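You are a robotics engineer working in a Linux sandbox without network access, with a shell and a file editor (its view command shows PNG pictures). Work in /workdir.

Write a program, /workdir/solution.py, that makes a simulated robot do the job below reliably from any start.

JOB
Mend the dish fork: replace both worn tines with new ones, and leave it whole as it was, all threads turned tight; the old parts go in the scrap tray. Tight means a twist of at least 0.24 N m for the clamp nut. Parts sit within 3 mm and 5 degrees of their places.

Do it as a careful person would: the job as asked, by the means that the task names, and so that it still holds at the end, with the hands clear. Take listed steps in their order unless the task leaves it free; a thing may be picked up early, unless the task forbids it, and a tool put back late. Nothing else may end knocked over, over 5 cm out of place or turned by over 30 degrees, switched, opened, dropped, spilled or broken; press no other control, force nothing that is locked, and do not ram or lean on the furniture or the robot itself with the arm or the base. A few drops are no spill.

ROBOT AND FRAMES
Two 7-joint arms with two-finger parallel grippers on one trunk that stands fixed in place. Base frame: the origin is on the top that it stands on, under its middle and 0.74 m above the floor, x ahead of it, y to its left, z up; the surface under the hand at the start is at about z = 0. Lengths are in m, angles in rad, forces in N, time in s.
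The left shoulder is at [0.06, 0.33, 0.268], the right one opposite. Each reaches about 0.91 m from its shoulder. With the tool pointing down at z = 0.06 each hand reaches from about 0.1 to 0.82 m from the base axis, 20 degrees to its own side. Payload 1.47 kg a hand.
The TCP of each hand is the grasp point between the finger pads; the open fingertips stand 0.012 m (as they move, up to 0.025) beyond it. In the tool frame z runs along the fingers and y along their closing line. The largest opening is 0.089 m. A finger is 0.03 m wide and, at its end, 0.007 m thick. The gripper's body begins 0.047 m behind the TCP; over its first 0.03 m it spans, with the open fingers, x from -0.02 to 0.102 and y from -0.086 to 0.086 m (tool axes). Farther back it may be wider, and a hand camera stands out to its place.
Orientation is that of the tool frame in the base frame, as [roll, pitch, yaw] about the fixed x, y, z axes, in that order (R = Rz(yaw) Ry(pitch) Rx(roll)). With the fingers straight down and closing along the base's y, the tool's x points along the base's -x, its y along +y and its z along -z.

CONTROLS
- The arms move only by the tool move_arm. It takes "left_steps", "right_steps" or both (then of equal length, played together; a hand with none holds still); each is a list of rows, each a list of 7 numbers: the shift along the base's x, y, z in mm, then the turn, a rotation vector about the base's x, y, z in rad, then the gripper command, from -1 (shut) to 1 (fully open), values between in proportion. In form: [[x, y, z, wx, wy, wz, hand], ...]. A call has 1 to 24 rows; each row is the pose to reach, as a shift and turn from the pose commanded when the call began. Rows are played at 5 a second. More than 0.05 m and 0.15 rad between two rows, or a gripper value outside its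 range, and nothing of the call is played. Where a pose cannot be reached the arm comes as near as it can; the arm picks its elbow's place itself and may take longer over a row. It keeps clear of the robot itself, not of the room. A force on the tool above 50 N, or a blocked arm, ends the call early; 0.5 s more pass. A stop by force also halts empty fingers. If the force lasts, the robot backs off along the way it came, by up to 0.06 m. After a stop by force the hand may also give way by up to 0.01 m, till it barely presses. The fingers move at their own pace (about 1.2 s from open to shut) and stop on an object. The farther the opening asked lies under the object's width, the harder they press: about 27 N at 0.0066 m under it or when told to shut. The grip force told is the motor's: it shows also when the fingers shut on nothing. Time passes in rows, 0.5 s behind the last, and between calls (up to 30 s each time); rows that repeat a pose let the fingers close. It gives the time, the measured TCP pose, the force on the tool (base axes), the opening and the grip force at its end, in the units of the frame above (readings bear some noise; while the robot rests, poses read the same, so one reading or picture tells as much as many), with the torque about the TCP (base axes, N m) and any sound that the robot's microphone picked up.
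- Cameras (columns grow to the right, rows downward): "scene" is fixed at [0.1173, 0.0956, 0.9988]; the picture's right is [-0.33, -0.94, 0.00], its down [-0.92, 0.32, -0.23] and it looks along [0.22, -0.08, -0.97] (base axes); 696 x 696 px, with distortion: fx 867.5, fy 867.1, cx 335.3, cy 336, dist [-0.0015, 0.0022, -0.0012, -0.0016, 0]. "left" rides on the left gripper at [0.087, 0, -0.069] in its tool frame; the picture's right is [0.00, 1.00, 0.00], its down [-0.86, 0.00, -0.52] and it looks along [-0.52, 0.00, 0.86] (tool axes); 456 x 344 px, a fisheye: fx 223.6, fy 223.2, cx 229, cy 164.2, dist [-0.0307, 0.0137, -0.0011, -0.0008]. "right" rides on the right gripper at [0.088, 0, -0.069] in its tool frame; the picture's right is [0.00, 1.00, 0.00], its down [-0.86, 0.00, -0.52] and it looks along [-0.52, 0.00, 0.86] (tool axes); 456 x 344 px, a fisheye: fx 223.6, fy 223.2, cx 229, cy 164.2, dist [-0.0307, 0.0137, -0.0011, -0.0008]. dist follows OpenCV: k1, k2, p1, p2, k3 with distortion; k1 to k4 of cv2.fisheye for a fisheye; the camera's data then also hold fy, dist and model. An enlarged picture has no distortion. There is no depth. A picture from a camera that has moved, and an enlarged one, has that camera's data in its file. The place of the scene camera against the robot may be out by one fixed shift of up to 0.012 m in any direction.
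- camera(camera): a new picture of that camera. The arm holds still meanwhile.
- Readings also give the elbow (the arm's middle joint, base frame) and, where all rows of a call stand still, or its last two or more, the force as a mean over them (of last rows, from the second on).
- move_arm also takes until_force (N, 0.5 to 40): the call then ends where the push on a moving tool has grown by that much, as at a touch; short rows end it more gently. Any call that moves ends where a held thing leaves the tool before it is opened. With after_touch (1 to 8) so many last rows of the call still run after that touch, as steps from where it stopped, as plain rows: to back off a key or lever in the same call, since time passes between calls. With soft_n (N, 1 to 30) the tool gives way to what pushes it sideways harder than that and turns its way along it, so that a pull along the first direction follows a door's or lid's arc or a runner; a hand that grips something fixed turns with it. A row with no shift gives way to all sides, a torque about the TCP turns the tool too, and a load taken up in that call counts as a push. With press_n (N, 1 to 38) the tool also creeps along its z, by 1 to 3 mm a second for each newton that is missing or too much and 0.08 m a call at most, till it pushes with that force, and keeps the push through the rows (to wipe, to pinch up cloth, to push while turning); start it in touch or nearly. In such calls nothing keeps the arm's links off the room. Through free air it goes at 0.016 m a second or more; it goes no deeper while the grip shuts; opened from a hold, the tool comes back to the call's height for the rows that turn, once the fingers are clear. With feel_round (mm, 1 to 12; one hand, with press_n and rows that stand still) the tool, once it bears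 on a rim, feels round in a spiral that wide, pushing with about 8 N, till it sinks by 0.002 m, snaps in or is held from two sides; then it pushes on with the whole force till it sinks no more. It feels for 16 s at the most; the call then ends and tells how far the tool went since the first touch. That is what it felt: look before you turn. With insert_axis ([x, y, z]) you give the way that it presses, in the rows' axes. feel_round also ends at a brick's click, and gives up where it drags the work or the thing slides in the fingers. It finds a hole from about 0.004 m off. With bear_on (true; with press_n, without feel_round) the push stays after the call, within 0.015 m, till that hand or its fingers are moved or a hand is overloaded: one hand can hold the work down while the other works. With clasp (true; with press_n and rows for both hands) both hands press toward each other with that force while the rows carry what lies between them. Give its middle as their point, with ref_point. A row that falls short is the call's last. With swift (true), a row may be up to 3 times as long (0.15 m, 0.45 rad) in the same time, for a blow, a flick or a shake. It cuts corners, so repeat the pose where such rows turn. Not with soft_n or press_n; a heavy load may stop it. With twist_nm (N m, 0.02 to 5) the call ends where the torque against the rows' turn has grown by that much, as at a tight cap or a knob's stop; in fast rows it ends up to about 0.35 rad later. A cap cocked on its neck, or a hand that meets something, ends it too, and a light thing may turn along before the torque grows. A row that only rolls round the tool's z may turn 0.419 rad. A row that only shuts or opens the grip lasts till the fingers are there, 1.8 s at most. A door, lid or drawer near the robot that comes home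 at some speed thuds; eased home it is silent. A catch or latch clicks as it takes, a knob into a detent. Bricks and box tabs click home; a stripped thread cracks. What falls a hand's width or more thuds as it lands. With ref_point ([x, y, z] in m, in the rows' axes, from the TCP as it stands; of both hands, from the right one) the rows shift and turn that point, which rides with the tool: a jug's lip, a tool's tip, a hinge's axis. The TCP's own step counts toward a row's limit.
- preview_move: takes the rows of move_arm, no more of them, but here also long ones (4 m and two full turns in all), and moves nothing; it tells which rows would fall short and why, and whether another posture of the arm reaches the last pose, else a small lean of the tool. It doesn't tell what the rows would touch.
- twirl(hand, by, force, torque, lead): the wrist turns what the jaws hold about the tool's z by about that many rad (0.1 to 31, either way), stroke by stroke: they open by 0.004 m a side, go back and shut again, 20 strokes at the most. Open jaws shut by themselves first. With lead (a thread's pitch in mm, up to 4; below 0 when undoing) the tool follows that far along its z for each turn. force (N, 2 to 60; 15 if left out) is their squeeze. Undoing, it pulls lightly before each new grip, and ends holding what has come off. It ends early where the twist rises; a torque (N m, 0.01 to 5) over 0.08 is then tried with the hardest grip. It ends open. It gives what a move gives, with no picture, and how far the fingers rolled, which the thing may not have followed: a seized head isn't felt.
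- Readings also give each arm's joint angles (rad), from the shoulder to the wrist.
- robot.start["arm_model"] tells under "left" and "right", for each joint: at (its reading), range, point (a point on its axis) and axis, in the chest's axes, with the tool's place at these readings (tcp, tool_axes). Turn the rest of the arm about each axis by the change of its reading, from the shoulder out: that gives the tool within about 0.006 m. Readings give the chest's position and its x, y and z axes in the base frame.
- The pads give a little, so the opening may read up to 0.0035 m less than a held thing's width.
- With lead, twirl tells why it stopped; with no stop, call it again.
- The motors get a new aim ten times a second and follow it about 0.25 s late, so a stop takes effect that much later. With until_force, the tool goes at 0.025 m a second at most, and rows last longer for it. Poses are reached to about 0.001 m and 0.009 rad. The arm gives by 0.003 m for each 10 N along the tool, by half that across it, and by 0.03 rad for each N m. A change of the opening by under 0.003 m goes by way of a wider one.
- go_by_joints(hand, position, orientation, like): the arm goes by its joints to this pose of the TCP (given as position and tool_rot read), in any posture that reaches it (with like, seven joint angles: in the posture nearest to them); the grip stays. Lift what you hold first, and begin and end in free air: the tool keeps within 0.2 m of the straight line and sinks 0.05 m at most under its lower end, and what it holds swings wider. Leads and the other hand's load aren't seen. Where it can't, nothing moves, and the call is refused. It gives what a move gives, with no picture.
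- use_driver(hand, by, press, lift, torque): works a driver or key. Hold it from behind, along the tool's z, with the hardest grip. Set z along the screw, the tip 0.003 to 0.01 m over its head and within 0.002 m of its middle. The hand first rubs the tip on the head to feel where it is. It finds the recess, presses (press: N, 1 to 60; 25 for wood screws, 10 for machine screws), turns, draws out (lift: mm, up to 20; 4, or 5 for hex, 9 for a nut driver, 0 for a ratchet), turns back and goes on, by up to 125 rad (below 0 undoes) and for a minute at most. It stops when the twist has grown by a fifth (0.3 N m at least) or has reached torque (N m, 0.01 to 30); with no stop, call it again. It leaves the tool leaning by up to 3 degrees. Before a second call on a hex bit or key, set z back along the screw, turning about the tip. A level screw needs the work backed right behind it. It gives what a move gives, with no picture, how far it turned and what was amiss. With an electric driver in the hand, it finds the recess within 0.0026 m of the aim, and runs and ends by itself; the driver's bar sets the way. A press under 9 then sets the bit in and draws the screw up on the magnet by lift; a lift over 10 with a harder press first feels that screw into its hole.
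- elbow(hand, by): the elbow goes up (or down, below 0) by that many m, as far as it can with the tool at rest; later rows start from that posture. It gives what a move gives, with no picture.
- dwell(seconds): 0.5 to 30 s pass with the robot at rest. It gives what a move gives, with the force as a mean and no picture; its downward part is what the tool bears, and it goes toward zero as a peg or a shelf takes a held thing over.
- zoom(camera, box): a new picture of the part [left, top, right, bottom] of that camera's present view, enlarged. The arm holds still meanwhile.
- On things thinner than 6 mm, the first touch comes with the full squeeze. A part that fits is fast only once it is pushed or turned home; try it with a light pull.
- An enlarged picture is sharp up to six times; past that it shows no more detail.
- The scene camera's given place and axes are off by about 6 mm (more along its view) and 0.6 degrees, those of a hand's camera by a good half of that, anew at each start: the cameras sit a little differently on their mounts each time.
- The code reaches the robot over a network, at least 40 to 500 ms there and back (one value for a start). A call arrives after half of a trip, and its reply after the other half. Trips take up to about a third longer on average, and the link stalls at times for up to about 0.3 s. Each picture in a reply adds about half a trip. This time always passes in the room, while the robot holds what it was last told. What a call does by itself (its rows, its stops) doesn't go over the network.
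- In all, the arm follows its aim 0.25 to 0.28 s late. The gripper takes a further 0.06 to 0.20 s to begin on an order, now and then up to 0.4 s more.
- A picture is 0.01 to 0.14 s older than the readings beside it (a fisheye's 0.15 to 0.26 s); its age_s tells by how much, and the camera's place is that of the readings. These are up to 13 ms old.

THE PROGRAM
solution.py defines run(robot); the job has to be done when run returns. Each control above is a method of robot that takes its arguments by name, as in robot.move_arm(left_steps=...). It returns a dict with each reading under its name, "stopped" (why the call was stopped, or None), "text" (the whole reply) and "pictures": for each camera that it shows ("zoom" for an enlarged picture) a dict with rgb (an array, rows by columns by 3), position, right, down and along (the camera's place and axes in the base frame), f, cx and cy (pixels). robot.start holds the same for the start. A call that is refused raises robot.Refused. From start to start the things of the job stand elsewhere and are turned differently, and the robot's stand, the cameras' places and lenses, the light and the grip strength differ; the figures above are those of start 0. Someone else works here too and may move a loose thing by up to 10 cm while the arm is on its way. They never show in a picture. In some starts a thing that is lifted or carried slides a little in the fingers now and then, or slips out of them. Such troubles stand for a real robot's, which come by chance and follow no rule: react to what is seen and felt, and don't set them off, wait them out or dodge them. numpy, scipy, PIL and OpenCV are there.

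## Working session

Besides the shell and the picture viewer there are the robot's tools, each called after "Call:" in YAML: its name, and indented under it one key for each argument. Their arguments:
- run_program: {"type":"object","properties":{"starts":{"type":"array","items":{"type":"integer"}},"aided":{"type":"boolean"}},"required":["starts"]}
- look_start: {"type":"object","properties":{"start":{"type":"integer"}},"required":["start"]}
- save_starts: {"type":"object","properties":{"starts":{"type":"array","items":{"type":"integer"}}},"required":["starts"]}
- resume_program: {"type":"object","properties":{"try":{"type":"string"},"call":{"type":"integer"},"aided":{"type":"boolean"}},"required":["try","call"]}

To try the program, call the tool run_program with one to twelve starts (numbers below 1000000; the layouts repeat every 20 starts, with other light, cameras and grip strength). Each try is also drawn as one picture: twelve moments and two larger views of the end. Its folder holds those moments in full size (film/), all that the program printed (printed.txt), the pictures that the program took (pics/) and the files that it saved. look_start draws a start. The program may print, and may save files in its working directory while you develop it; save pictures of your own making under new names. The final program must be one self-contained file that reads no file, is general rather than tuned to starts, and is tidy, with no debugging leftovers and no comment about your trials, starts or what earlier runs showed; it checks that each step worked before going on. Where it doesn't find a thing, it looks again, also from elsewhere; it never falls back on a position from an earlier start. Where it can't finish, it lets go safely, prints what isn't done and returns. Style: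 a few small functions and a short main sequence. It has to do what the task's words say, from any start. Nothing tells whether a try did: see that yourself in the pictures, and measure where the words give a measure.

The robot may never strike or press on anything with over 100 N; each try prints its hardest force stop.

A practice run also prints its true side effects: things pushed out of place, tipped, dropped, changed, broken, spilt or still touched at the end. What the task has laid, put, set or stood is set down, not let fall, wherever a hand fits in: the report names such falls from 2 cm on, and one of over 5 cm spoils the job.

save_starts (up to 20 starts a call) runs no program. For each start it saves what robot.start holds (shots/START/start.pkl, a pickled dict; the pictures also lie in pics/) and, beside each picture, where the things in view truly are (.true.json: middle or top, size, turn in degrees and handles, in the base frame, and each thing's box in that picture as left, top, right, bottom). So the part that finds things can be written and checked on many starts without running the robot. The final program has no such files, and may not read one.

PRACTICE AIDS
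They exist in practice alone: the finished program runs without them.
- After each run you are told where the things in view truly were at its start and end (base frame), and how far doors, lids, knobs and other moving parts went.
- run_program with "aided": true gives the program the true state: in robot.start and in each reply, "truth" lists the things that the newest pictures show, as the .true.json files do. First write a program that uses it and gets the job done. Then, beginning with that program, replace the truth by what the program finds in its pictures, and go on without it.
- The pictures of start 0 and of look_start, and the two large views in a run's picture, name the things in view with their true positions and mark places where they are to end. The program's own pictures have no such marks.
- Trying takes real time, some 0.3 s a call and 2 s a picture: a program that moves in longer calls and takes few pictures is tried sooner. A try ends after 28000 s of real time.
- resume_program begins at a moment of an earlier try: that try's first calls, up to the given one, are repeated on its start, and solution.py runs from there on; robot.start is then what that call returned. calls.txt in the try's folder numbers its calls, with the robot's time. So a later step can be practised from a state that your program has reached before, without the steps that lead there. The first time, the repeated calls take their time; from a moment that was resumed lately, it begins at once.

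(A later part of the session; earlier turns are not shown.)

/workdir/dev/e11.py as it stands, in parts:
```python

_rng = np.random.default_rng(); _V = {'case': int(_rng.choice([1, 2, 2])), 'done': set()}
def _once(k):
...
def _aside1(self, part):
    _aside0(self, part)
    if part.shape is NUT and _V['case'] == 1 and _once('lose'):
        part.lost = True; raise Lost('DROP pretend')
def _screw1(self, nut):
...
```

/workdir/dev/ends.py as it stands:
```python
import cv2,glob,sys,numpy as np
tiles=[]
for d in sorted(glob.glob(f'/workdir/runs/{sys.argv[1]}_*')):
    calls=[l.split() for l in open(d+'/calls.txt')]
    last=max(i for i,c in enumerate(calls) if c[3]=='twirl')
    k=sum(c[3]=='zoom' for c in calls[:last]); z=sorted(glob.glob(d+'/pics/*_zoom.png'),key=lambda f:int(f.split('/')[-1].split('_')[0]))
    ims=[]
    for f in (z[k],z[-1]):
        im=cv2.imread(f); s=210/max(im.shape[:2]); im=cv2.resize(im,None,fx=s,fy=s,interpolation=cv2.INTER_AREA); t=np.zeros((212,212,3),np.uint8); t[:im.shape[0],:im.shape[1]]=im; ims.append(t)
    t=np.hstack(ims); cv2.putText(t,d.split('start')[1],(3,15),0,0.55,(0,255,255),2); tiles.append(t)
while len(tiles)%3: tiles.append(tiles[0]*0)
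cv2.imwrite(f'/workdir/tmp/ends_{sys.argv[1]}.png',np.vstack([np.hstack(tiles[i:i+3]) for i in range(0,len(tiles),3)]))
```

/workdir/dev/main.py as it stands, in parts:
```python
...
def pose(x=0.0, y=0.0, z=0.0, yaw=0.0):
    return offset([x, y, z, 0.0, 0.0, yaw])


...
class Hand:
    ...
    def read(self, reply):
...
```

```bash
cd /workdir; sed "s/int(_rng.choice(\[1, 2, 2\]))/1/; s/part.lost = True; raise Lost/part.pose = self.fork @ pose(55, 45); part.lost = True; raise Lost/" dev/e11.py > /tmp/e.py; cat dev/main.py /tmp/h.py /tmp/e.py > solution.py; python -c "import ast;ast.parse(open('solution.py').read())"; grep -c "pose(55, 45)" solution.py
```

```text
1
```

Call:
run_program:
  starts: [630,634]
  aided: true

```text
start 630: the program ran to its end; ended at 1117 s after 393 calls; force stops 0; side effects: none; picture: runs/034_start630/film.png
truly, at the start (base frame, m): new tine middle [0.136, 0.047, 0.009], turned 77.0 degrees; new tine middle [0.424, 0.031, 0.009], turned -75.0 degrees; fork hood middle [0.296, -0.1, 0.065], turned -90.0 degrees; worn tine middle [0.27, -0.011, 0.053], turned -90.0 degrees; worn tine middle [0.322, -0.011, 0.053], turned -90.0 degrees; scrap tray top [0.305, 0.257, 0.004], turned -85.0 degrees; scrap tray middle [0.305, 0.257, 0.015], turned -85.0 degrees; leaflet middle [0.603, -0.048, 0.133], turned -89.0 degrees; stop pin middle [0.361, -0.45, 0.011], turned 90.0 degrees; stop pin middle [0.416, -0.45, 0.011], turned 90.0 degrees
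truly, at the end (base frame, m): new tine middle [0.269, -0.01, 0.053], turned -90.0 degrees; new tine middle [0.322, -0.011, 0.053], turned -90.0 degrees; clamp plate middle [0.297, -0.101, 0.062], turned -90.0 degrees; clamp nut middle [0.296, -0.1, 0.075], turned -161.0 degrees; fork hood middle [0.296, -0.1, 0.065], turned -90.0 degrees; worn tine middle [0.302, 0.278, 0.013], turned 5.0 degrees; worn tine middle [0.307, 0.235, 0.013], turned 5.0 degrees; leaflet middle [0.603, -0.048, 0.133], turned -89.0 degrees

start 634: the program ran to its end; ended at 932 s after 335 calls; force stops 0; side effects: none; picture: runs/034_start634/film.png
truly, at the start (base frame, m): new tine middle [0.108, 0.14, 0.009], turned 113.0 degrees; new tine middle [0.419, 0.138, 0.009], turned -59.0 degrees; fork hood middle [0.296, 0.1, 0.065], turned -90.0 degrees; worn tine middle [0.27, 0.189, 0.053], turned -90.0 degrees; worn tine middle [0.322, 0.189, 0.053], turned -90.0 degrees; scrap tray top [0.341, 0.516, 0.004], turned -106.0 degrees; scrap tray middle [0.341, 0.516, 0.015], turned -106.0 degrees; leaflet middle [0.617, 0.177, 0.133], turned -90.0 degrees; yellow lane button middle [0.271, 0.754, 0.024], turned -90.0 degrees; stop pin middle [0.361, -0.25, 0.011], turned 90.0 degrees; stop pin middle [0.416, -0.25, 0.011], turned 90.0 degrees; red lane button middle [0.221, 0.754, 0.024], turned -90.0 degrees
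truly, at the end (base frame, m): new tine middle [0.27, 0.188, 0.053], turned -90.0 degrees; new tine middle [0.322, 0.189, 0.053], turned -90.0 degrees; clamp plate middle [0.296, 0.1, 0.062], turned -90.0 degrees; clamp nut middle [0.296, 0.1, 0.075], turned 34.0 degrees; fork hood middle [0.296, 0.1, 0.065], turned -90.0 degrees; worn tine middle [0.334, 0.494, 0.013], turned -15.0 degrees; worn tine middle [0.347, 0.537, 0.013], turned -16.0 degrees; scrap tray top [0.341, 0.516, 0.004], turned -106.0 degrees; leaflet middle [0.617, 0.177, 0.133], turned -90.0 degrees
```

```bash
cd /workdir; for d in runs/034_*; do echo -n "== $(basename $d | cut -c10-): "; grep -hE "^(TROUBLE|END|OK line|DROP|Stopped|FOUND|set_aside|scrap )|Error" $d/log.txt | sed -E 's/TROUBLE/T/; s/FOUND/F/; s/ +/ /g; s/ \[sim.*//; s/ true.*//; s/^T [0-9]+/T/; s/^F .*tilt/F/; s/ s0\.[0-9]+//' | cut -c1-40 | tr '\n' '|' ; echo; done; cp dev/main.py solution.py; cp dev/main.py dev/final_v9.py; python -c "import solution"; awk 'length>120{print FNR": "length}' solution.py; grep -nE "print\(|open\(|truth|pickle" solution.py | cut -c1-140; wc -l solution.py; tail -62 solution.py | head -24 | cut -c1-125
```

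```text
== 630: set_aside hood|set_aside nut|T DROP pretend|set_aside clamp plate|scrap worn tine|scrap worn tine|set_aside nut|F 0|T the new tine sits out of place|DROP jogged [322. -10. 53.]|T the fingers met something on the way t|F 1|OK line [0.38 0. ]|OK line [1.35 0. ]|END sim 1117 real 1444|
== 634: set_aside hood|set_aside nut|T DROP pretend|set_aside clamp plate|scrap worn tine|scrap worn tine|set_aside nut|F 0|DROP jogged [321. 190. 53.]|OK line [1.35 0. ]|OK line [0.42 0.01]|END sim 932 real 1203|
1100:                print(f"Trying again, as {trouble}.")
1410:        print(f"Stopped: {trouble}. Not done: {', '.join(step[0] for step in steps)}.")
1411 solution.py


def take_stock(bench):
    """Looks the bench over and lists the parts on it."""
    bench.persist(bench.spare.park)
    bench.find_fork()
    bench.persist(bench.measure_fork)
    new_poses, tray_pose = bench.persist(bench.survey)
    fork = bench.fork
    hood = Part("hood", HOOD, fork @ pose(z=HOOD_Z), upright_grasps(55, 72, 31, [0], (np.pi / 2, -np.pi / 2)))
    nut = Part("nut", NUT, fork @ pose(z=NUT_Z), upright_grasps(31, 48, 4.5, [0], np.arange(12) * np.pi / 6))
    plate = Part("clamp plate", PLATE, fork @ pose(z=PLATE_Z), upright_grasps(76, WIDE_OPEN, 1.5, [0], (0, np.pi)))
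    worn = [tine("worn tine", WORN_TINE, fork @ pose(0, y, SEAT_Z)) for y in (-TINE_Y, TINE_Y)]
    new = sorted((tine("new tine", NEW_TINE, placed) for placed in new_poses),
                 key=lambda part: abs(apply(inv(fork), part.middle)[1]))
    bench.parts = [hood, nut, plate, *worn, *new, Part("scrap tray", TRAY, tray_pose)]


def plan(bench):
    """The steps of the job as (words, step, arguments), and the detours to a nut that has fallen under the tines."""
    hood, nut, plate, *tines, tray = bench.parts
    worn, new = tines[:2], tines[2:]
    seats = sorted((part.pose for part in worn), key=lambda seat: -apart(seat, new[1].pose))
    strip = [("take the clamp plate off", bench.set_aside, plate),
```

```bash
cd /workdir; grep -B4 -A6 -m1 "^TROUBLE.*met something" runs/034_start630/log.txt | grep -E "^(TROUBLE|FOUND|close_on|scan|    #)" | sed -E 's/ rot .* o / o /; s/ q \[.*ez [0-9.]+//; s/ +/ /g' | cut -c1-130; grep -A60 -m1 "^TROUBLE.*met something" runs/034_start630/log.txt | grep -m1 FOUND; cmp solution.py dev/main.py && echo "solution.py is the clean file"
```

```text
close_on clamp plate [sim 704 real 919]
 #256 707s move l [475.9 180.8 37.8] o 89.0 g 0 F [0.1, -0.5, -0.4] Tz 0.01 {'until_force': 12} 
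 #257 709s move l [476. 181.1 20.8] o 89.0 g 0 F [-0.1, 0.5, 0.3] Tz -0.03 {'until_force': 5} 
TROUBLE 65 the fingers met something on the way to the clamp plate
 #260 711s move l [475.2 180.3 50.8] o 89.0 g 0 F [0.1, 0.1, 0.1] Tz -0.02 {'until_force': 15} 
 #261 713s move l [475.3 182.4 139.4] o 89.0 g 0 F [-0.4, -0.4, 0.2] Tz 0.0 
 #262 718s move l [436.3 134.6 190.5] o 89.0 g 0 F [0.2, -0.4, -0.2] Tz 0.0 
FOUND 66 [475. 181.   6.] tilt 1 s0.83 true 0 e1
solution.py is the clean file
```

Call:
run_program:
  starts: [700,701,702,703,704,705,706,707,708,709]

```text
start 700: the program ran to its end; ended at 840 s after 242 calls; force stops 0; side effects: none; picture: runs/035_start700/film.png
truly, at the start (base frame, m): new tine middle [0.381, 0.048, 0.009], turned -82.0 degrees; new tine middle [0.437, 0.018, 0.009], turned 87.0 degrees; fork hood middle [0.296, -0.1, 0.065], turned -90.0 degrees; worn tine middle [0.27, -0.011, 0.053], turned -90.0 degrees; worn tine middle [0.322, -0.011, 0.053], turned -90.0 degrees; scrap tray top [0.356, 0.259, 0.004], turned -86.0 degrees; scrap tray middle [0.356, 0.259, 0.015], turned -86.0 degrees; leaflet middle [0.625, -0.03, 0.133], turned -90.0 degrees; stop pin middle [0.361, -0.45, 0.011], turned 90.0 degrees; stop pin middle [0.416, -0.45, 0.011], turned 90.0 degrees
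truly, at the end (base frame, m): new tine middle [0.269, -0.011, 0.053], turned -90.0 degrees; new tine middle [0.322, -0.011, 0.053], turned -90.0 degrees; fork hood middle [0.296, -0.1, 0.065], turned -90.0 degrees; worn tine middle [0.355, 0.281, 0.013], turned 4.0 degrees; worn tine middle [0.356, 0.237, 0.013], turned 4.0 degrees; scrap tray top [0.356, 0.259, 0.004], turned -86.0 degrees; leaflet middle [0.625, -0.03, 0.133], turned -90.0 degrees

start 701: the program ran to its end; ended at 836 s after 237 calls; force stops 0; side effects: none; picture: runs/035_start701/film.png
truly, at the start (base frame, m): new tine middle [0.381, 0.01, 0.009], turned -70.0 degrees; new tine middle [0.463, 0.004, 0.009], turned -91.0 degrees; fork hood middle [0.296, -0.1, 0.065], turned -90.0 degrees; worn tine middle [0.27, -0.011, 0.053], turned -90.0 degrees; worn tine middle [0.322, -0.011, 0.053], turned -90.0 degrees; scrap tray top [0.303, 0.266, 0.004], turned -103.0 degrees; scrap tray middle [0.303, 0.266, 0.015], turned -103.0 degrees; leaflet middle [0.619, 0.011, 0.133], turned -90.0 degrees
truly, at the end (base frame, m): new tine middle [0.27, -0.011, 0.053], turned -90.0 degrees; new tine middle [0.321, -0.011, 0.053], turned -90.0 degrees; fork hood middle [0.296, -0.1, 0.065], turned -90.0 degrees; worn tine middle [0.305, 0.287, 0.013], turned -13.0 degrees; worn tine middle [0.299, 0.245, 0.013], turned -13.0 degrees; scrap tray top [0.303, 0.266, 0.004], turned -103.0 degrees; leaflet middle [0.619, 0.011, 0.133], turned -90.0 degrees

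start 702: the program ran to its end; ended at 776 s after 243 calls; force stops 0; side effects: none; picture: runs/035_start702/film.png
truly, at the start (base frame, m): new tine middle [0.294, 0.126, 0.009], turned -15.0 degrees; new tine middle [0.469, 0.073, 0.009], turned 100.0 degrees; fork hood middle [0.296, -0.1, 0.065], turned -90.0 degrees; worn tine middle [0.27, -0.011, 0.053], turned -90.0 degrees; worn tine middle [0.322, -0.011, 0.053], turned -90.0 degrees; scrap tray top [0.402, 0.289, 0.004], turned -83.0 degrees; leaflet middle [0.623, -0.05, 0.133], turned -90.0 degrees; scrap tray middle [0.402, 0.289, 0.015], turned -83.0 degrees; stop pin middle [0.361, -0.45, 0.011], turned 90.0 degrees; stop pin middle [0.416, -0.45, 0.011], turned 90.0 degrees
truly, at the end (base frame, m): new tine middle [0.27, -0.012, 0.053], turned -90.0 degrees; new tine middle [0.323, -0.01, 0.053], turned -90.0 degrees; fork hood middle [0.296, -0.1, 0.065], turned -90.0 degrees; worn tine middle [0.4, 0.311, 0.013], turned 7.0 degrees; worn tine middle [0.405, 0.267, 0.013], turned 7.0 degrees; scrap tray top [0.402, 0.289, 0.004], turned -83.0 degrees; leaflet middle [0.623, -0.05, 0.133], turned -90.0 degrees

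start 703: the program ran to its end; ended at 831 s after 255 calls; force stops 0; side effects: none; picture: runs/035_start703/film.png
truly, at the start (base frame, m): new tine middle [0.369, 0.033, 0.009], turned -88.0 degrees; new tine middle [0.434, 0.057, 0.009], turned -89.0 degrees; fork hood middle [0.296, -0.1, 0.065], turned -90.0 degrees; worn tine middle [0.27, -0.011, 0.053], turned -90.0 degrees; worn tine middle [0.322, -0.011, 0.053], turned -90.0 degrees; scrap tray top [0.327, 0.318, 0.004], turned -77.0 degrees; leaflet middle [0.588, -0.07, 0.133], turned -90.0 degrees; scrap tray middle [0.327, 0.318, 0.015], turned -77.0 degrees; stop pin middle [0.416, -0.45, 0.011], turned 90.0 degrees; stop pin middle [0.361, -0.45, 0.011], turned 90.0 degrees; thumb nut middle [0.416, -0.51, 0.009], turned 90.0 degrees
truly, at the end (base frame, m): new tine middle [0.27, -0.011, 0.053], turned -90.0 degrees; new tine middle [0.322, -0.011, 0.053], turned -90.0 degrees; clamp plate middle [0.296, -0.1, 0.062], turned -90.0 degrees; clamp nut middle [0.296, -0.1, 0.075], turned 69.0 degrees; fork hood middle [0.296, -0.1, 0.065], turned -90.0 degrees; worn tine middle [0.323, 0.34, 0.013], turned 13.0 degrees; worn tine middle [0.321, 0.295, 0.013], turned 13.0 degrees; scrap tray top [0.327, 0.318, 0.004], turned -77.0 degrees; leaflet middle [0.588, -0.07, 0.133], turned -90.0 degrees
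Trying again, as the scrap tray is not where it was seen.

start 704: the program ran to its end; ended at 849 s after 233 calls; force stops 0; side effects: none; picture: runs/035_start704/film.png
truly, at the start (base frame, m): new tine middle [0.376, 0.225, 0.009], turned -97.0 degrees; new tine middle [0.449, 0.039, 0.009], turned -86.0 degrees; fork hood middle [0.296, 0.1, 0.065], turned -90.0 degrees; worn tine middle [0.27, 0.189, 0.053], turned -90.0 degrees; worn tine middle [0.322, 0.189, 0.053], turned -90.0 degrees; scrap tray top [0.253, 0.506, 0.004], turned -71.0 degrees; leaflet middle [0.616, 0.184, 0.133], turned -89.0 degrees; scrap tray middle [0.253, 0.506, 0.015], turned -71.0 degrees; stop pin middle [0.416, -0.25, 0.011], turned 90.0 degrees; stop pin middle [0.361, -0.25, 0.011], turned 90.0 degrees; yellow lane button middle [0.271, 0.754, 0.024], turned -90.0 degrees; thumb nut middle [0.416, -0.31, 0.009], turned 90.0 degrees; thumb nut middle [0.356, -0.31, 0.009], turned 90.0 degrees
truly, at the end (base frame, m): new tine middle [0.27, 0.189, 0.053], turned -90.0 degrees; new tine middle [0.322, 0.189, 0.053], turned -90.0 degrees; fork hood middle [0.296, 0.1, 0.065], turned -90.0 degrees; worn tine middle [0.258, 0.484, 0.013], turned 18.0 degrees; worn tine middle [0.244, 0.526, 0.013], turned 19.0 degrees; scrap tray top [0.253, 0.506, 0.004], turned -71.0 degrees; leaflet middle [0.616, 0.184, 0.133], turned -89.0 degrees

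start 705: the program ran to its end; ended at 828 s after 231 calls; force stops 0; side effects: none; picture: runs/035_start705/film.png
truly, at the start (base frame, m): new tine middle [0.397, 0.176, 0.009], turned -88.0 degrees; new tine middle [0.458, 0.253, 0.009], turned 95.0 degrees; fork hood middle [0.296, 0.1, 0.065], turned -90.0 degrees; worn tine middle [0.27, 0.189, 0.053], turned -90.0 degrees; worn tine middle [0.322, 0.189, 0.053], turned -90.0 degrees; scrap tray top [0.263, 0.464, 0.004], turned -77.0 degrees; scrap tray middle [0.263, 0.464, 0.015], turned -77.0 degrees; leaflet middle [0.604, 0.143, 0.133], turned -91.0 degrees; yellow lane button middle [0.271, 0.754, 0.024], turned -90.0 degrees
truly, at the end (base frame, m): new tine middle [0.27, 0.189, 0.053], turned -90.0 degrees; new tine middle [0.322, 0.189, 0.053], turned -90.0 degrees; clamp plate middle [0.297, 0.099, 0.062], turned -90.0 degrees; clamp nut middle [0.296, 0.1, 0.075], turned 31.0 degrees; fork hood middle [0.296, 0.1, 0.065], turned -90.0 degrees; worn tine middle [0.268, 0.443, 0.013], turned 13.0 degrees; worn tine middle [0.258, 0.485, 0.013], turned 13.0 degrees; scrap tray top [0.263, 0.464, 0.004], turned -77.0 degrees; leaflet middle [0.604, 0.143, 0.133], turned -91.0 degrees
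Trying again, as the scrap tray is not where it was seen.

start 706: the program ran to its end; ended at 874 s after 299 calls; force stops 0; side effects: none; picture: runs/035_start706/film.png
truly, at the start (base frame, m): new tine middle [0.367, 0.022, 0.009], turned -82.0 degrees; new tine middle [0.458, 0.048, 0.009], turned 109.0 degrees; fork hood middle [0.296, -0.1, 0.065], turned -90.0 degrees; worn tine middle [0.27, -0.011, 0.053], turned -90.0 degrees; worn tine middle [0.322, -0.011, 0.053], turned -90.0 degrees; scrap tray top [0.333, 0.253, 0.004], turned -97.0 degrees; leaflet middle [0.625, -0.03, 0.133], turned -90.0 degrees; scrap tray middle [0.333, 0.253, 0.015], turned -97.0 degrees; stop pin middle [0.416, -0.45, 0.011], turned 90.0 degrees; stop pin middle [0.361, -0.45, 0.011], turned 90.0 degrees
truly, at the end (base frame, m): new tine middle [0.27, -0.011, 0.053], turned -90.0 degrees; new tine middle [0.322, -0.012, 0.053], turned -90.0 degrees; fork hood middle [0.296, -0.1, 0.065], turned -90.0 degrees; worn tine middle [0.334, 0.275, 0.013], turned -7.0 degrees; worn tine middle [0.328, 0.231, 0.013], turned -7.0 degrees; scrap tray top [0.333, 0.253, 0.004], turned -97.0 degrees; leaflet middle [0.625, -0.03, 0.133], turned -90.0 degrees
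Trying again, as the new tine has left the fingers.

start 707: the program ran to its end; ended at 920 s after 309 calls; force stops 0; side effects: none; picture: runs/035_start707/film.png
truly, at the start (base frame, m): new tine middle [0.446, 0.153, 0.009], turned -96.0 degrees; new tine middle [0.161, 0.037, 0.009], turned -75.0 degrees; fork hood middle [0.296, 0.0, 0.065], turned -90.0 degrees; worn tine middle [0.27, 0.089, 0.053], turned -90.0 degrees; worn tine middle [0.322, 0.089, 0.053], turned -90.0 degrees; scrap tray top [0.268, 0.397, 0.004], turned -103.0 degrees; stop pin middle [0.416, -0.35, 0.011], turned 90.0 degrees; stop pin middle [0.361, -0.35, 0.011], turned 90.0 degrees; thumb nut middle [0.416, -0.41, 0.009], turned 90.0 degrees; thumb nut middle [0.356, -0.41, 0.009], turned 90.0 degrees; scrap tray middle [0.268, 0.397, 0.015], turned -103.0 degrees; tag reader middle [0.356, -0.475, 0.008], turned -86.0 degrees; stop bar middle [0.441, -0.5, 0.006], turned -2.0 degrees; number tag middle [0.271, -0.46, 0.024], turned 0.0 degrees; tag holder middle [0.271, -0.46, 0.01], turned -90.0 degrees; yellow lane button middle [0.271, 0.654, 0.024], turned -90.0 degrees
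truly, at the end (base frame, m): new tine middle [0.321, 0.088, 0.053], turned -90.0 degrees; new tine middle [0.269, 0.089, 0.053], turned -90.0 degrees; fork hood middle [0.296, 0.0, 0.065], turned -90.0 degrees; worn tine middle [0.265, 0.375, 0.013], turned -13.0 degrees; worn tine middle [0.271, 0.418, 0.013], turned -13.0 degrees; scrap tray top [0.268, 0.397, 0.004], turned -103.0 degrees; leaflet middle [0.62, 0.129, 0.133], turned -91.0 degrees
Trying again, as the worn tine has left the fingers.

start 708: the program ran to its end; ended at 838 s after 235 calls; force stops 0; side effects: none; picture: runs/035_start708/film.png
truly, at the start (base frame, m): new tine middle [0.375, 0.275, 0.009], turned -91.0 degrees; new tine middle [0.429, 0.317, 0.009], turned -93.0 degrees; fork hood middle [0.296, 0.2, 0.065], turned -90.0 degrees; worn tine middle [0.27, 0.289, 0.053], turned -90.0 degrees; worn tine middle [0.322, 0.289, 0.053], turned -90.0 degrees; scrap tray top [0.246, 0.57, 0.004], turned -58.0 degrees; leaflet middle [0.603, 0.249, 0.133], turned -94.0 degrees; stop pin middle [0.361, -0.15, 0.011], turned 90.0 degrees; stop pin middle [0.416, -0.15, 0.011], turned 90.0 degrees; thumb nut middle [0.416, -0.21, 0.009], turned 90.0 degrees; thumb nut middle [0.356, -0.21, 0.009], turned 90.0 degrees; scrap tray middle [0.246, 0.57, 0.015], turned -58.0 degrees; number tag middle [0.271, -0.26, 0.024], turned 0.0 degrees; tag reader middle [0.356, -0.275, 0.008], turned -86.0 degrees; tag holder middle [0.271, -0.26, 0.01], turned -90.0 degrees
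truly, at the end (base frame, m): new tine middle [0.271, 0.29, 0.053], turned -90.0 degrees; new tine middle [0.322, 0.29, 0.053], turned -90.0 degrees; fork hood middle [0.296, 0.2, 0.065], turned -90.0 degrees; worn tine middle [0.255, 0.55, 0.013], turned 32.0 degrees; worn tine middle [0.234, 0.588, 0.013], turned 32.0 degrees; scrap tray top [0.246, 0.57, 0.004], turned -58.0 degrees; leaflet middle [0.603, 0.249, 0.133], turned -94.0 degrees

start 709: the program ran to its end; ended at 786 s after 237 calls; force stops 0; side effects: none; picture: runs/035_start709/film.png
truly, at the start (base frame, m): new tine middle [0.159, 0.061, 0.009], turned -125.0 degrees; new tine middle [0.29, 0.201, 0.009], turned 0.0 degrees; fork hood middle [0.296, -0.05, 0.065], turned -90.0 degrees; worn tine middle [0.27, 0.039, 0.053], turned -90.0 degrees; worn tine middle [0.322, 0.039, 0.053], turned -90.0 degrees; scrap tray top [0.28, 0.351, 0.004], turned -112.0 degrees; stop pin middle [0.416, -0.4, 0.011], turned 90.0 degrees; stop pin middle [0.361, -0.4, 0.011], turned 90.0 degrees; thumb nut middle [0.416, -0.46, 0.009], turned 90.0 degrees; scrap tray middle [0.28, 0.351, 0.015], turned -112.0 degrees; thumb nut middle [0.356, -0.46, 0.009], turned 90.0 degrees; tag reader middle [0.356, -0.525, 0.008], turned -86.0 degrees; stop bar middle [0.441, -0.55, 0.006], turned -2.0 degrees; number tag middle [0.271, -0.51, 0.024], turned 0.0 degrees; tag holder middle [0.271, -0.51, 0.01], turned -90.0 degrees; yellow lane button middle [0.271, 0.604, 0.024], turned -90.0 degrees
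truly, at the end (base frame, m): new tine middle [0.27, 0.039, 0.053], turned -90.0 degrees; new tine middle [0.322, 0.038, 0.053], turned -90.0 degrees; fork hood middle [0.296, -0.05, 0.065], turned -90.0 degrees; worn tine middle [0.27, 0.332, 0.013], turned -22.0 degrees; worn tine middle [0.286, 0.373, 0.013], turned -23.0 degrees; scrap tray top [0.28, 0.351, 0.004], turned -112.0 degrees; leaflet middle [0.625, 0.02, 0.133], turned -90.0 degrees
```

```bash
cd /workdir; cmp solution.py dev/final_v9.py && cmp solution.py runs/035_start700/solution.py && echo same; python dev/ends.py 035; python -c "
import cv2; a=cv2.imread('tmp/ends_035.png'); cv2.imwrite('tmp/ends_035s.png',cv2.resize(a,None,fx=0.8,fy=0.8,interpolation=cv2.INTER_AREA))"; grep -l Stopped runs/035_*/printed.txt | wc -l
```

```text
same
0
```

View /workdir/tmp/ends_035s.png

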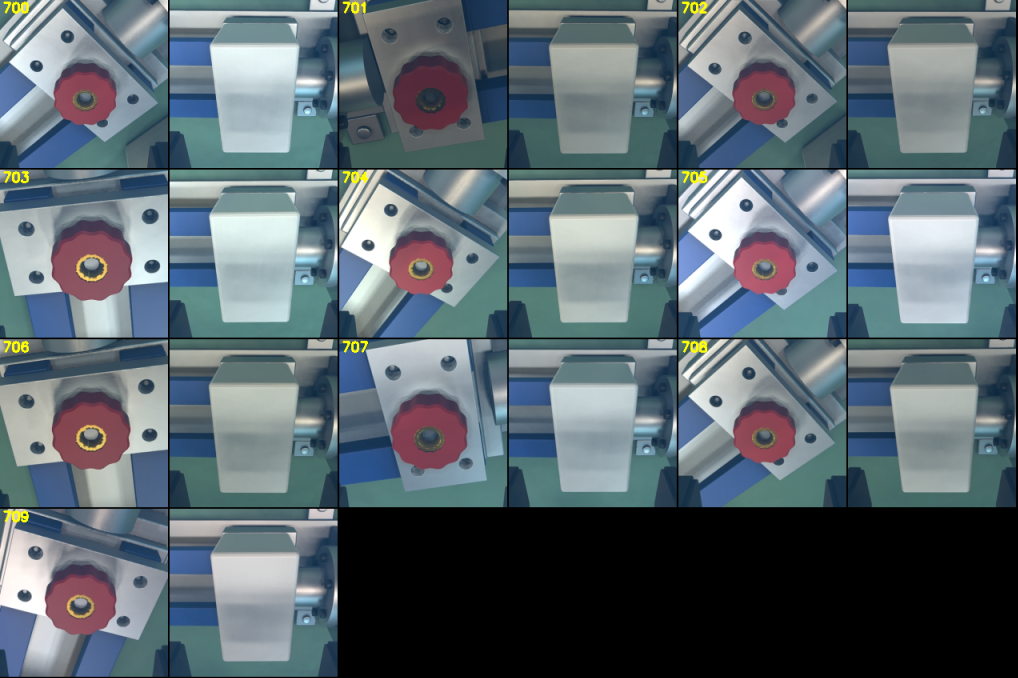

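Call:
run_program:
  starts: [710,711,712,713,714,715,716,717,718,719]

```text
start 710: the program ran to its end; ended at 934 s after 287 calls; force stops 0; side effects: none; picture: runs/036_start710/film.png
truly, at the start (base frame, m): new tine middle [0.136, 0.046, 0.009], turned 76.0 degrees; new tine middle [0.424, 0.031, 0.009], turned -75.0 degrees; fork hood middle [0.296, -0.1, 0.065], turned -90.0 degrees; worn tine middle [0.27, -0.011, 0.053], turned -90.0 degrees; worn tine middle [0.322, -0.011, 0.053], turned -90.0 degrees; scrap tray top [0.305, 0.256, 0.004], turned -85.0 degrees; scrap tray middle [0.305, 0.256, 0.015], turned -85.0 degrees; leaflet middle [0.603, -0.048, 0.133], turned -89.0 degrees
truly, at the end (base frame, m): new tine middle [0.269, -0.011, 0.053], turned -90.0 degrees; new tine middle [0.322, -0.012, 0.053], turned -90.0 degrees; fork hood middle [0.296, -0.1, 0.065], turned -90.0 degrees; worn tine middle [0.3, 0.278, 0.013], turned 5.0 degrees; worn tine middle [0.305, 0.235, 0.013], turned 5.0 degrees; scrap tray top [0.305, 0.256, 0.004], turned -85.0 degrees; leaflet middle [0.603, -0.048, 0.133], turned -89.0 degrees
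Trying again, as the fingers met something on the way to the new tine.

start 711: the program ran to its end; ended at 823 s after 274 calls; force stops 0; side effects: none; picture: runs/036_start711/film.png
truly, at the start (base frame, m): new tine middle [0.397, -0.031, 0.009], turned 101.0 degrees; new tine middle [0.465, 0.024, 0.009], turned -86.0 degrees; fork hood middle [0.296, -0.1, 0.065], turned -90.0 degrees; worn tine middle [0.27, -0.011, 0.053], turned -90.0 degrees; worn tine middle [0.322, -0.011, 0.053], turned -90.0 degrees; scrap tray top [0.448, 0.256, 0.004], turned -90.0 degrees; leaflet middle [0.605, -0.1, 0.133], turned -90.0 degrees; scrap tray middle [0.448, 0.256, 0.015], turned -90.0 degrees
truly, at the end (base frame, m): new tine middle [0.27, -0.012, 0.053], turned -90.0 degrees; new tine middle [0.323, -0.011, 0.053], turned -90.0 degrees; fork hood middle [0.296, -0.1, 0.065], turned -90.0 degrees; worn tine middle [0.445, 0.278, 0.013], turned 0.0 degrees; worn tine middle [0.448, 0.234, 0.013], turned 0.0 degrees; scrap tray top [0.448, 0.256, 0.004], turned -90.0 degrees; leaflet middle [0.605, -0.1, 0.133], turned -90.0 degrees

start 712: the program ran to its end; ended at 744 s after 224 calls; force stops 0; side effects: none; picture: runs/036_start712/film.png
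truly, at the start (base frame, m): new tine middle [0.374, 0.005, 0.009], turned -96.0 degrees; new tine middle [0.448, -0.016, 0.009], turned -89.0 degrees; fork hood middle [0.296, -0.1, 0.065], turned -90.0 degrees; worn tine middle [0.27, -0.011, 0.053], turned -90.0 degrees; worn tine middle [0.322, -0.011, 0.053], turned -90.0 degrees; scrap tray top [0.336, 0.217, 0.004], turned -87.0 degrees; scrap tray middle [0.336, 0.217, 0.015], turned -87.0 degrees; leaflet middle [0.606, -0.025, 0.133], turned -86.0 degrees
truly, at the end (base frame, m): new tine middle [0.271, -0.012, 0.053], turned -90.0 degrees; new tine middle [0.323, -0.012, 0.053], turned -90.0 degrees; fork hood middle [0.296, -0.1, 0.065], turned -90.0 degrees; worn tine middle [0.334, 0.238, 0.013], turned 3.0 degrees; worn tine middle [0.336, 0.194, 0.013], turned 3.0 degrees; scrap tray top [0.336, 0.217, 0.004], turned -87.0 degrees; leaflet middle [0.606, -0.025, 0.133], turned -86.0 degrees; scrap tray middle [0.336, 0.217, 0.015], turned -87.0 degrees

start 713: the program ran to its end; ended at 1111 s after 328 calls; force stops 0; side effects: none; picture: runs/036_start713/film.png
truly, at the start (base frame, m): new tine middle [0.382, 0.179, 0.009], turned 104.0 degrees; new tine middle [0.463, 0.115, 0.009], turned -85.0 degrees; fork hood middle [0.296, 0.0, 0.065], turned -90.0 degrees; worn tine middle [0.27, 0.089, 0.053], turned -90.0 degrees; worn tine middle [0.322, 0.089, 0.053], turned -90.0 degrees; scrap tray top [0.367, 0.411, 0.004], turned -74.0 degrees; leaflet middle [0.615, 0.077, 0.133], turned -90.0 degrees; scrap tray middle [0.367, 0.411, 0.015], turned -74.0 degrees
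truly, at the end (base frame, m): new tine middle [0.269, 0.089, 0.053], turned -90.0 degrees; new tine middle [0.321, 0.089, 0.053], turned -90.0 degrees; clamp plate middle [0.296, -0.001, 0.062], turned -90.0 degrees; clamp nut middle [0.296, 0.0, 0.075], turned -147.0 degrees; fork hood middle [0.296, 0.0, 0.065], turned -90.0 degrees; worn tine middle [0.361, 0.433, 0.013], turned 16.0 degrees; worn tine middle [0.37, 0.388, 0.013], turned 16.0 degrees; leaflet middle [0.615, 0.077, 0.133], turned -90.0 degrees
Trying again, as the hood has left the fingers.
Trying again, as the scrap tray is not where it was seen.
Trying again, as the scrap tray is not where it was seen.
Trying again, as the fingers missed the nut.

start 714: the program ran to its end; ended at 832 s after 253 calls; force stops 0; side effects: none; picture: runs/036_start714/film.png
truly, at the start (base frame, m): new tine middle [0.108, 0.14, 0.009], turned 113.0 degrees; new tine middle [0.419, 0.138, 0.009], turned -59.0 degrees; fork hood middle [0.296, 0.1, 0.065], turned -90.0 degrees; worn tine middle [0.27, 0.189, 0.053], turned -90.0 degrees; worn tine middle [0.322, 0.189, 0.053], turned -90.0 degrees; scrap tray top [0.341, 0.516, 0.004], turned -106.0 degrees; scrap tray middle [0.341, 0.516, 0.015], turned -106.0 degrees; leaflet middle [0.617, 0.177, 0.133], turned -90.0 degrees; yellow lane button middle [0.271, 0.754, 0.024], turned -90.0 degrees; red lane button middle [0.221, 0.754, 0.024], turned -90.0 degrees
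truly, at the end (base frame, m): new tine middle [0.27, 0.189, 0.053], turned -90.0 degrees; new tine middle [0.322, 0.19, 0.053], turned -90.0 degrees; clamp plate middle [0.296, 0.1, 0.062], turned -90.0 degrees; clamp nut middle [0.296, 0.1, 0.075], turned 36.0 degrees; fork hood middle [0.296, 0.1, 0.065], turned -90.0 degrees; worn tine middle [0.332, 0.495, 0.013], turned -16.0 degrees; worn tine middle [0.334, 0.541, 0.013], turned -16.0 degrees; leaflet middle [0.617, 0.177, 0.133], turned -90.0 degrees
Trying again, as the scrap tray is not where it was seen.
Trying again, as the scrap tray is not where it was seen.

start 715: the program ran to its end; ended at 830 s after 283 calls; force stops 0; side effects: none; picture: runs/036_start715/film.png
truly, at the start (base frame, m): new tine middle [0.409, 0.046, 0.009], turned 93.0 degrees; new tine middle [0.46, 0.02, 0.009], turned -89.0 degrees; fork hood middle [0.296, -0.1, 0.065], turned -90.0 degrees; worn tine middle [0.27, -0.011, 0.053], turned -90.0 degrees; worn tine middle [0.322, -0.011, 0.053], turned -90.0 degrees; scrap tray top [0.414, 0.301, 0.004], turned -103.0 degrees; scrap tray middle [0.414, 0.301, 0.015], turned -103.0 degrees; leaflet middle [0.594, -0.112, 0.133], turned -91.0 degrees
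truly, at the end (base frame, m): new tine middle [0.271, -0.012, 0.053], turned -90.0 degrees; new tine middle [0.323, -0.012, 0.053], turned -90.0 degrees; fork hood middle [0.296, -0.1, 0.065], turned -90.0 degrees; worn tine middle [0.408, 0.281, 0.013], turned -13.0 degrees; worn tine middle [0.418, 0.323, 0.013], turned -13.0 degrees; scrap tray top [0.414, 0.301, 0.004], turned -103.0 degrees; leaflet middle [0.594, -0.112, 0.133], turned -91.0 degrees

start 716: the program ran to its end; ended at 970 s after 274 calls; force stops 0; side effects: none; picture: runs/036_start716/film.png
truly, at the start (base frame, m): new tine middle [0.376, 0.162, 0.009], turned -84.0 degrees; new tine middle [0.465, 0.152, 0.009], turned -86.0 degrees; fork hood middle [0.296, 0.1, 0.065], turned -90.0 degrees; worn tine middle [0.27, 0.189, 0.053], turned -90.0 degrees; worn tine middle [0.322, 0.189, 0.053], turned -90.0 degrees; scrap tray top [0.264, 0.488, 0.004], turned -75.0 degrees; leaflet middle [0.597, 0.152, 0.133], turned -91.0 degrees; scrap tray middle [0.264, 0.488, 0.015], turned -75.0 degrees; stop pin middle [0.416, -0.25, 0.011], turned 90.0 degrees; stop pin middle [0.361, -0.25, 0.011], turned 90.0 degrees; yellow lane button middle [0.271, 0.754, 0.024], turned -90.0 degrees
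truly, at the end (base frame, m): new tine middle [0.271, 0.188, 0.053], turned -90.0 degrees; new tine middle [0.465, 0.152, 0.009], turned -86.0 degrees; clamp plate middle [0.157, -0.121, 0.005], turned -90.0 degrees; clamp nut middle [0.197, -0.04, 0.009], turned 105.0 degrees; fork hood middle [0.296, -0.08, 0.028], turned -90.0 degrees; worn tine middle [0.267, 0.467, 0.013], turned 16.0 degrees; worn tine middle [0.255, 0.509, 0.013], turned 16.0 degrees; scrap tray top [0.264, 0.488, 0.004], turned -75.0 degrees; leaflet middle [0.597, 0.152, 0.133], turned -91.0 degrees; stop pin middle [0.416, -0.25, 0.011], turned 90.0 degrees; stop pin middle [0.361, -0.25, 0.011], turned 90.0 degrees
Trying again, as the clamp plate has left the fingers.
Trying again, as no room to grasp the new tine.
Trying again, as no room to grasp the new tine.
Trying again, as no room to grasp the new tine.
Trying again, as no room to grasp the new tine.
Trying again, as no room to grasp the new tine.
Trying again, as no room to grasp the new tine.
Trying again, as no room to grasp the new tine.
Trying again, as no room to grasp the new tine.
Trying again, as no room to grasp the new tine.
Stopped: no room to grasp the new tine. Not done: fit a new tine, fit the clamp plate, line a new tine up, line a new tine up, turn the nut tight, fit the hood.

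start 717: the program ran to its end; ended at 829 s after 274 calls; force stops 0; side effects: none; picture: runs/036_start717/film.png
truly, at the start (base frame, m): new tine middle [0.403, 0.301, 0.009], turned 93.0 degrees; new tine middle [0.479, 0.335, 0.009], turned 95.0 degrees; fork hood middle [0.296, 0.2, 0.065], turned -90.0 degrees; worn tine middle [0.27, 0.289, 0.053], turned -90.0 degrees; worn tine middle [0.322, 0.289, 0.053], turned -90.0 degrees; scrap tray top [0.237, 0.507, 0.004], turned -91.0 degrees; leaflet middle [0.616, 0.29, 0.133], turned -91.0 degrees; stop pin middle [0.416, -0.15, 0.011], turned 90.0 degrees; stop pin middle [0.361, -0.15, 0.011], turned 90.0 degrees; scrap tray middle [0.237, 0.507, 0.015], turned -91.0 degrees; thumb nut middle [0.416, -0.21, 0.009], turned 90.0 degrees; thumb nut middle [0.356, -0.21, 0.009], turned 90.0 degrees; tag reader middle [0.356, -0.275, 0.008], turned -86.0 degrees; stop bar middle [0.441, -0.3, 0.006], turned -2.0 degrees; number tag middle [0.271, -0.26, 0.024], turned 0.0 degrees; tag holder middle [0.271, -0.26, 0.01], turned -90.0 degrees
truly, at the end (base frame, m): new tine middle [0.271, 0.289, 0.053], turned -90.0 degrees; new tine middle [0.323, 0.289, 0.053], turned -90.0 degrees; fork hood middle [0.296, 0.2, 0.065], turned -90.0 degrees; worn tine middle [0.235, 0.485, 0.013], turned -1.0 degrees; worn tine middle [0.237, 0.528, 0.013], turned -1.0 degrees; scrap tray top [0.237, 0.507, 0.004], turned -91.0 degrees; leaflet middle [0.616, 0.29, 0.133], turned -91.0 degrees; scrap tray middle [0.237, 0.507, 0.015], turned -91.0 degrees

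start 718: the program ran to its end; ended at 888 s after 246 calls; force stops 0; side effects: none; picture: runs/036_start718/film.png
truly, at the start (base frame, m): new tine middle [0.382, -0.083, 0.009], turned -83.0 degrees; new tine middle [0.446, 0.016, 0.009], turned 94.0 degrees; fork hood middle [0.296, -0.1, 0.065], turned -90.0 degrees; worn tine middle [0.27, -0.011, 0.053], turned -90.0 degrees; worn tine middle [0.322, -0.011, 0.053], turned -90.0 degrees; scrap tray top [0.427, 0.288, 0.004], turned -90.0 degrees; scrap tray middle [0.427, 0.288, 0.015], turned -90.0 degrees; leaflet middle [0.625, -0.03, 0.133], turned -90.0 degrees
truly, at the end (base frame, m): new tine middle [0.27, -0.011, 0.053], turned -90.0 degrees; new tine middle [0.322, -0.011, 0.053], turned -90.0 degrees; fork hood middle [0.296, -0.1, 0.065], turned -90.0 degrees; worn tine middle [0.427, 0.31, 0.013], turned 0.0 degrees; worn tine middle [0.428, 0.266, 0.013], turned 0.0 degrees; scrap tray top [0.427, 0.288, 0.004], turned -90.0 degrees; leaflet middle [0.625, -0.03, 0.133], turned -90.0 degrees

start 719: the program ran to its end; ended at 778 s after 219 calls; force stops 0; side effects: none; picture: runs/036_start719/film.png
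truly, at the start (base frame, m): new tine middle [0.384, 0.066, 0.009], turned 109.0 degrees; new tine middle [0.46, 0.039, 0.009], turned -88.0 degrees; fork hood middle [0.296, -0.1, 0.065], turned -90.0 degrees; worn tine middle [0.27, -0.011, 0.053], turned -90.0 degrees; worn tine middle [0.322, -0.011, 0.053], turned -90.0 degrees; scrap tray top [0.331, 0.311, 0.004], turned -83.0 degrees; leaflet middle [0.603, -0.047, 0.133], turned -87.0 degrees; scrap tray middle [0.331, 0.311, 0.015], turned -83.0 degrees
truly, at the end (base frame, m): new tine middle [0.27, -0.012, 0.053], turned -90.0 degrees; new tine middle [0.46, 0.039, 0.009], turned -88.0 degrees; fork hood middle [0.157, -0.08, 0.028], turned -90.0 degrees; worn tine middle [0.328, 0.334, 0.013], turned 7.0 degrees; worn tine middle [0.331, 0.289, 0.013], turned 7.0 degrees; scrap tray top [0.331, 0.311, 0.004], turned -83.0 degrees; leaflet middle [0.603, -0.047, 0.133], turned -87.0 degrees
Trying again, as no room to grasp the new tine.
Trying again, as no room to grasp the new tine.
Trying again, as no room to grasp the new tine.
Trying again, as no room to grasp the new tine.
Trying again, as no room to grasp the new tine.
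Trying again, as no room to grasp the new tine.
Trying again, as no room to grasp the new tine.
Trying again, as no room to grasp the new tine.
Trying again, as no room to grasp the new tine.
Stopped: no room to grasp the new tine. Not done: fit a new tine, fit the clamp plate, line a new tine up, line a new tine up, turn the nut tight, fit the hood.
```

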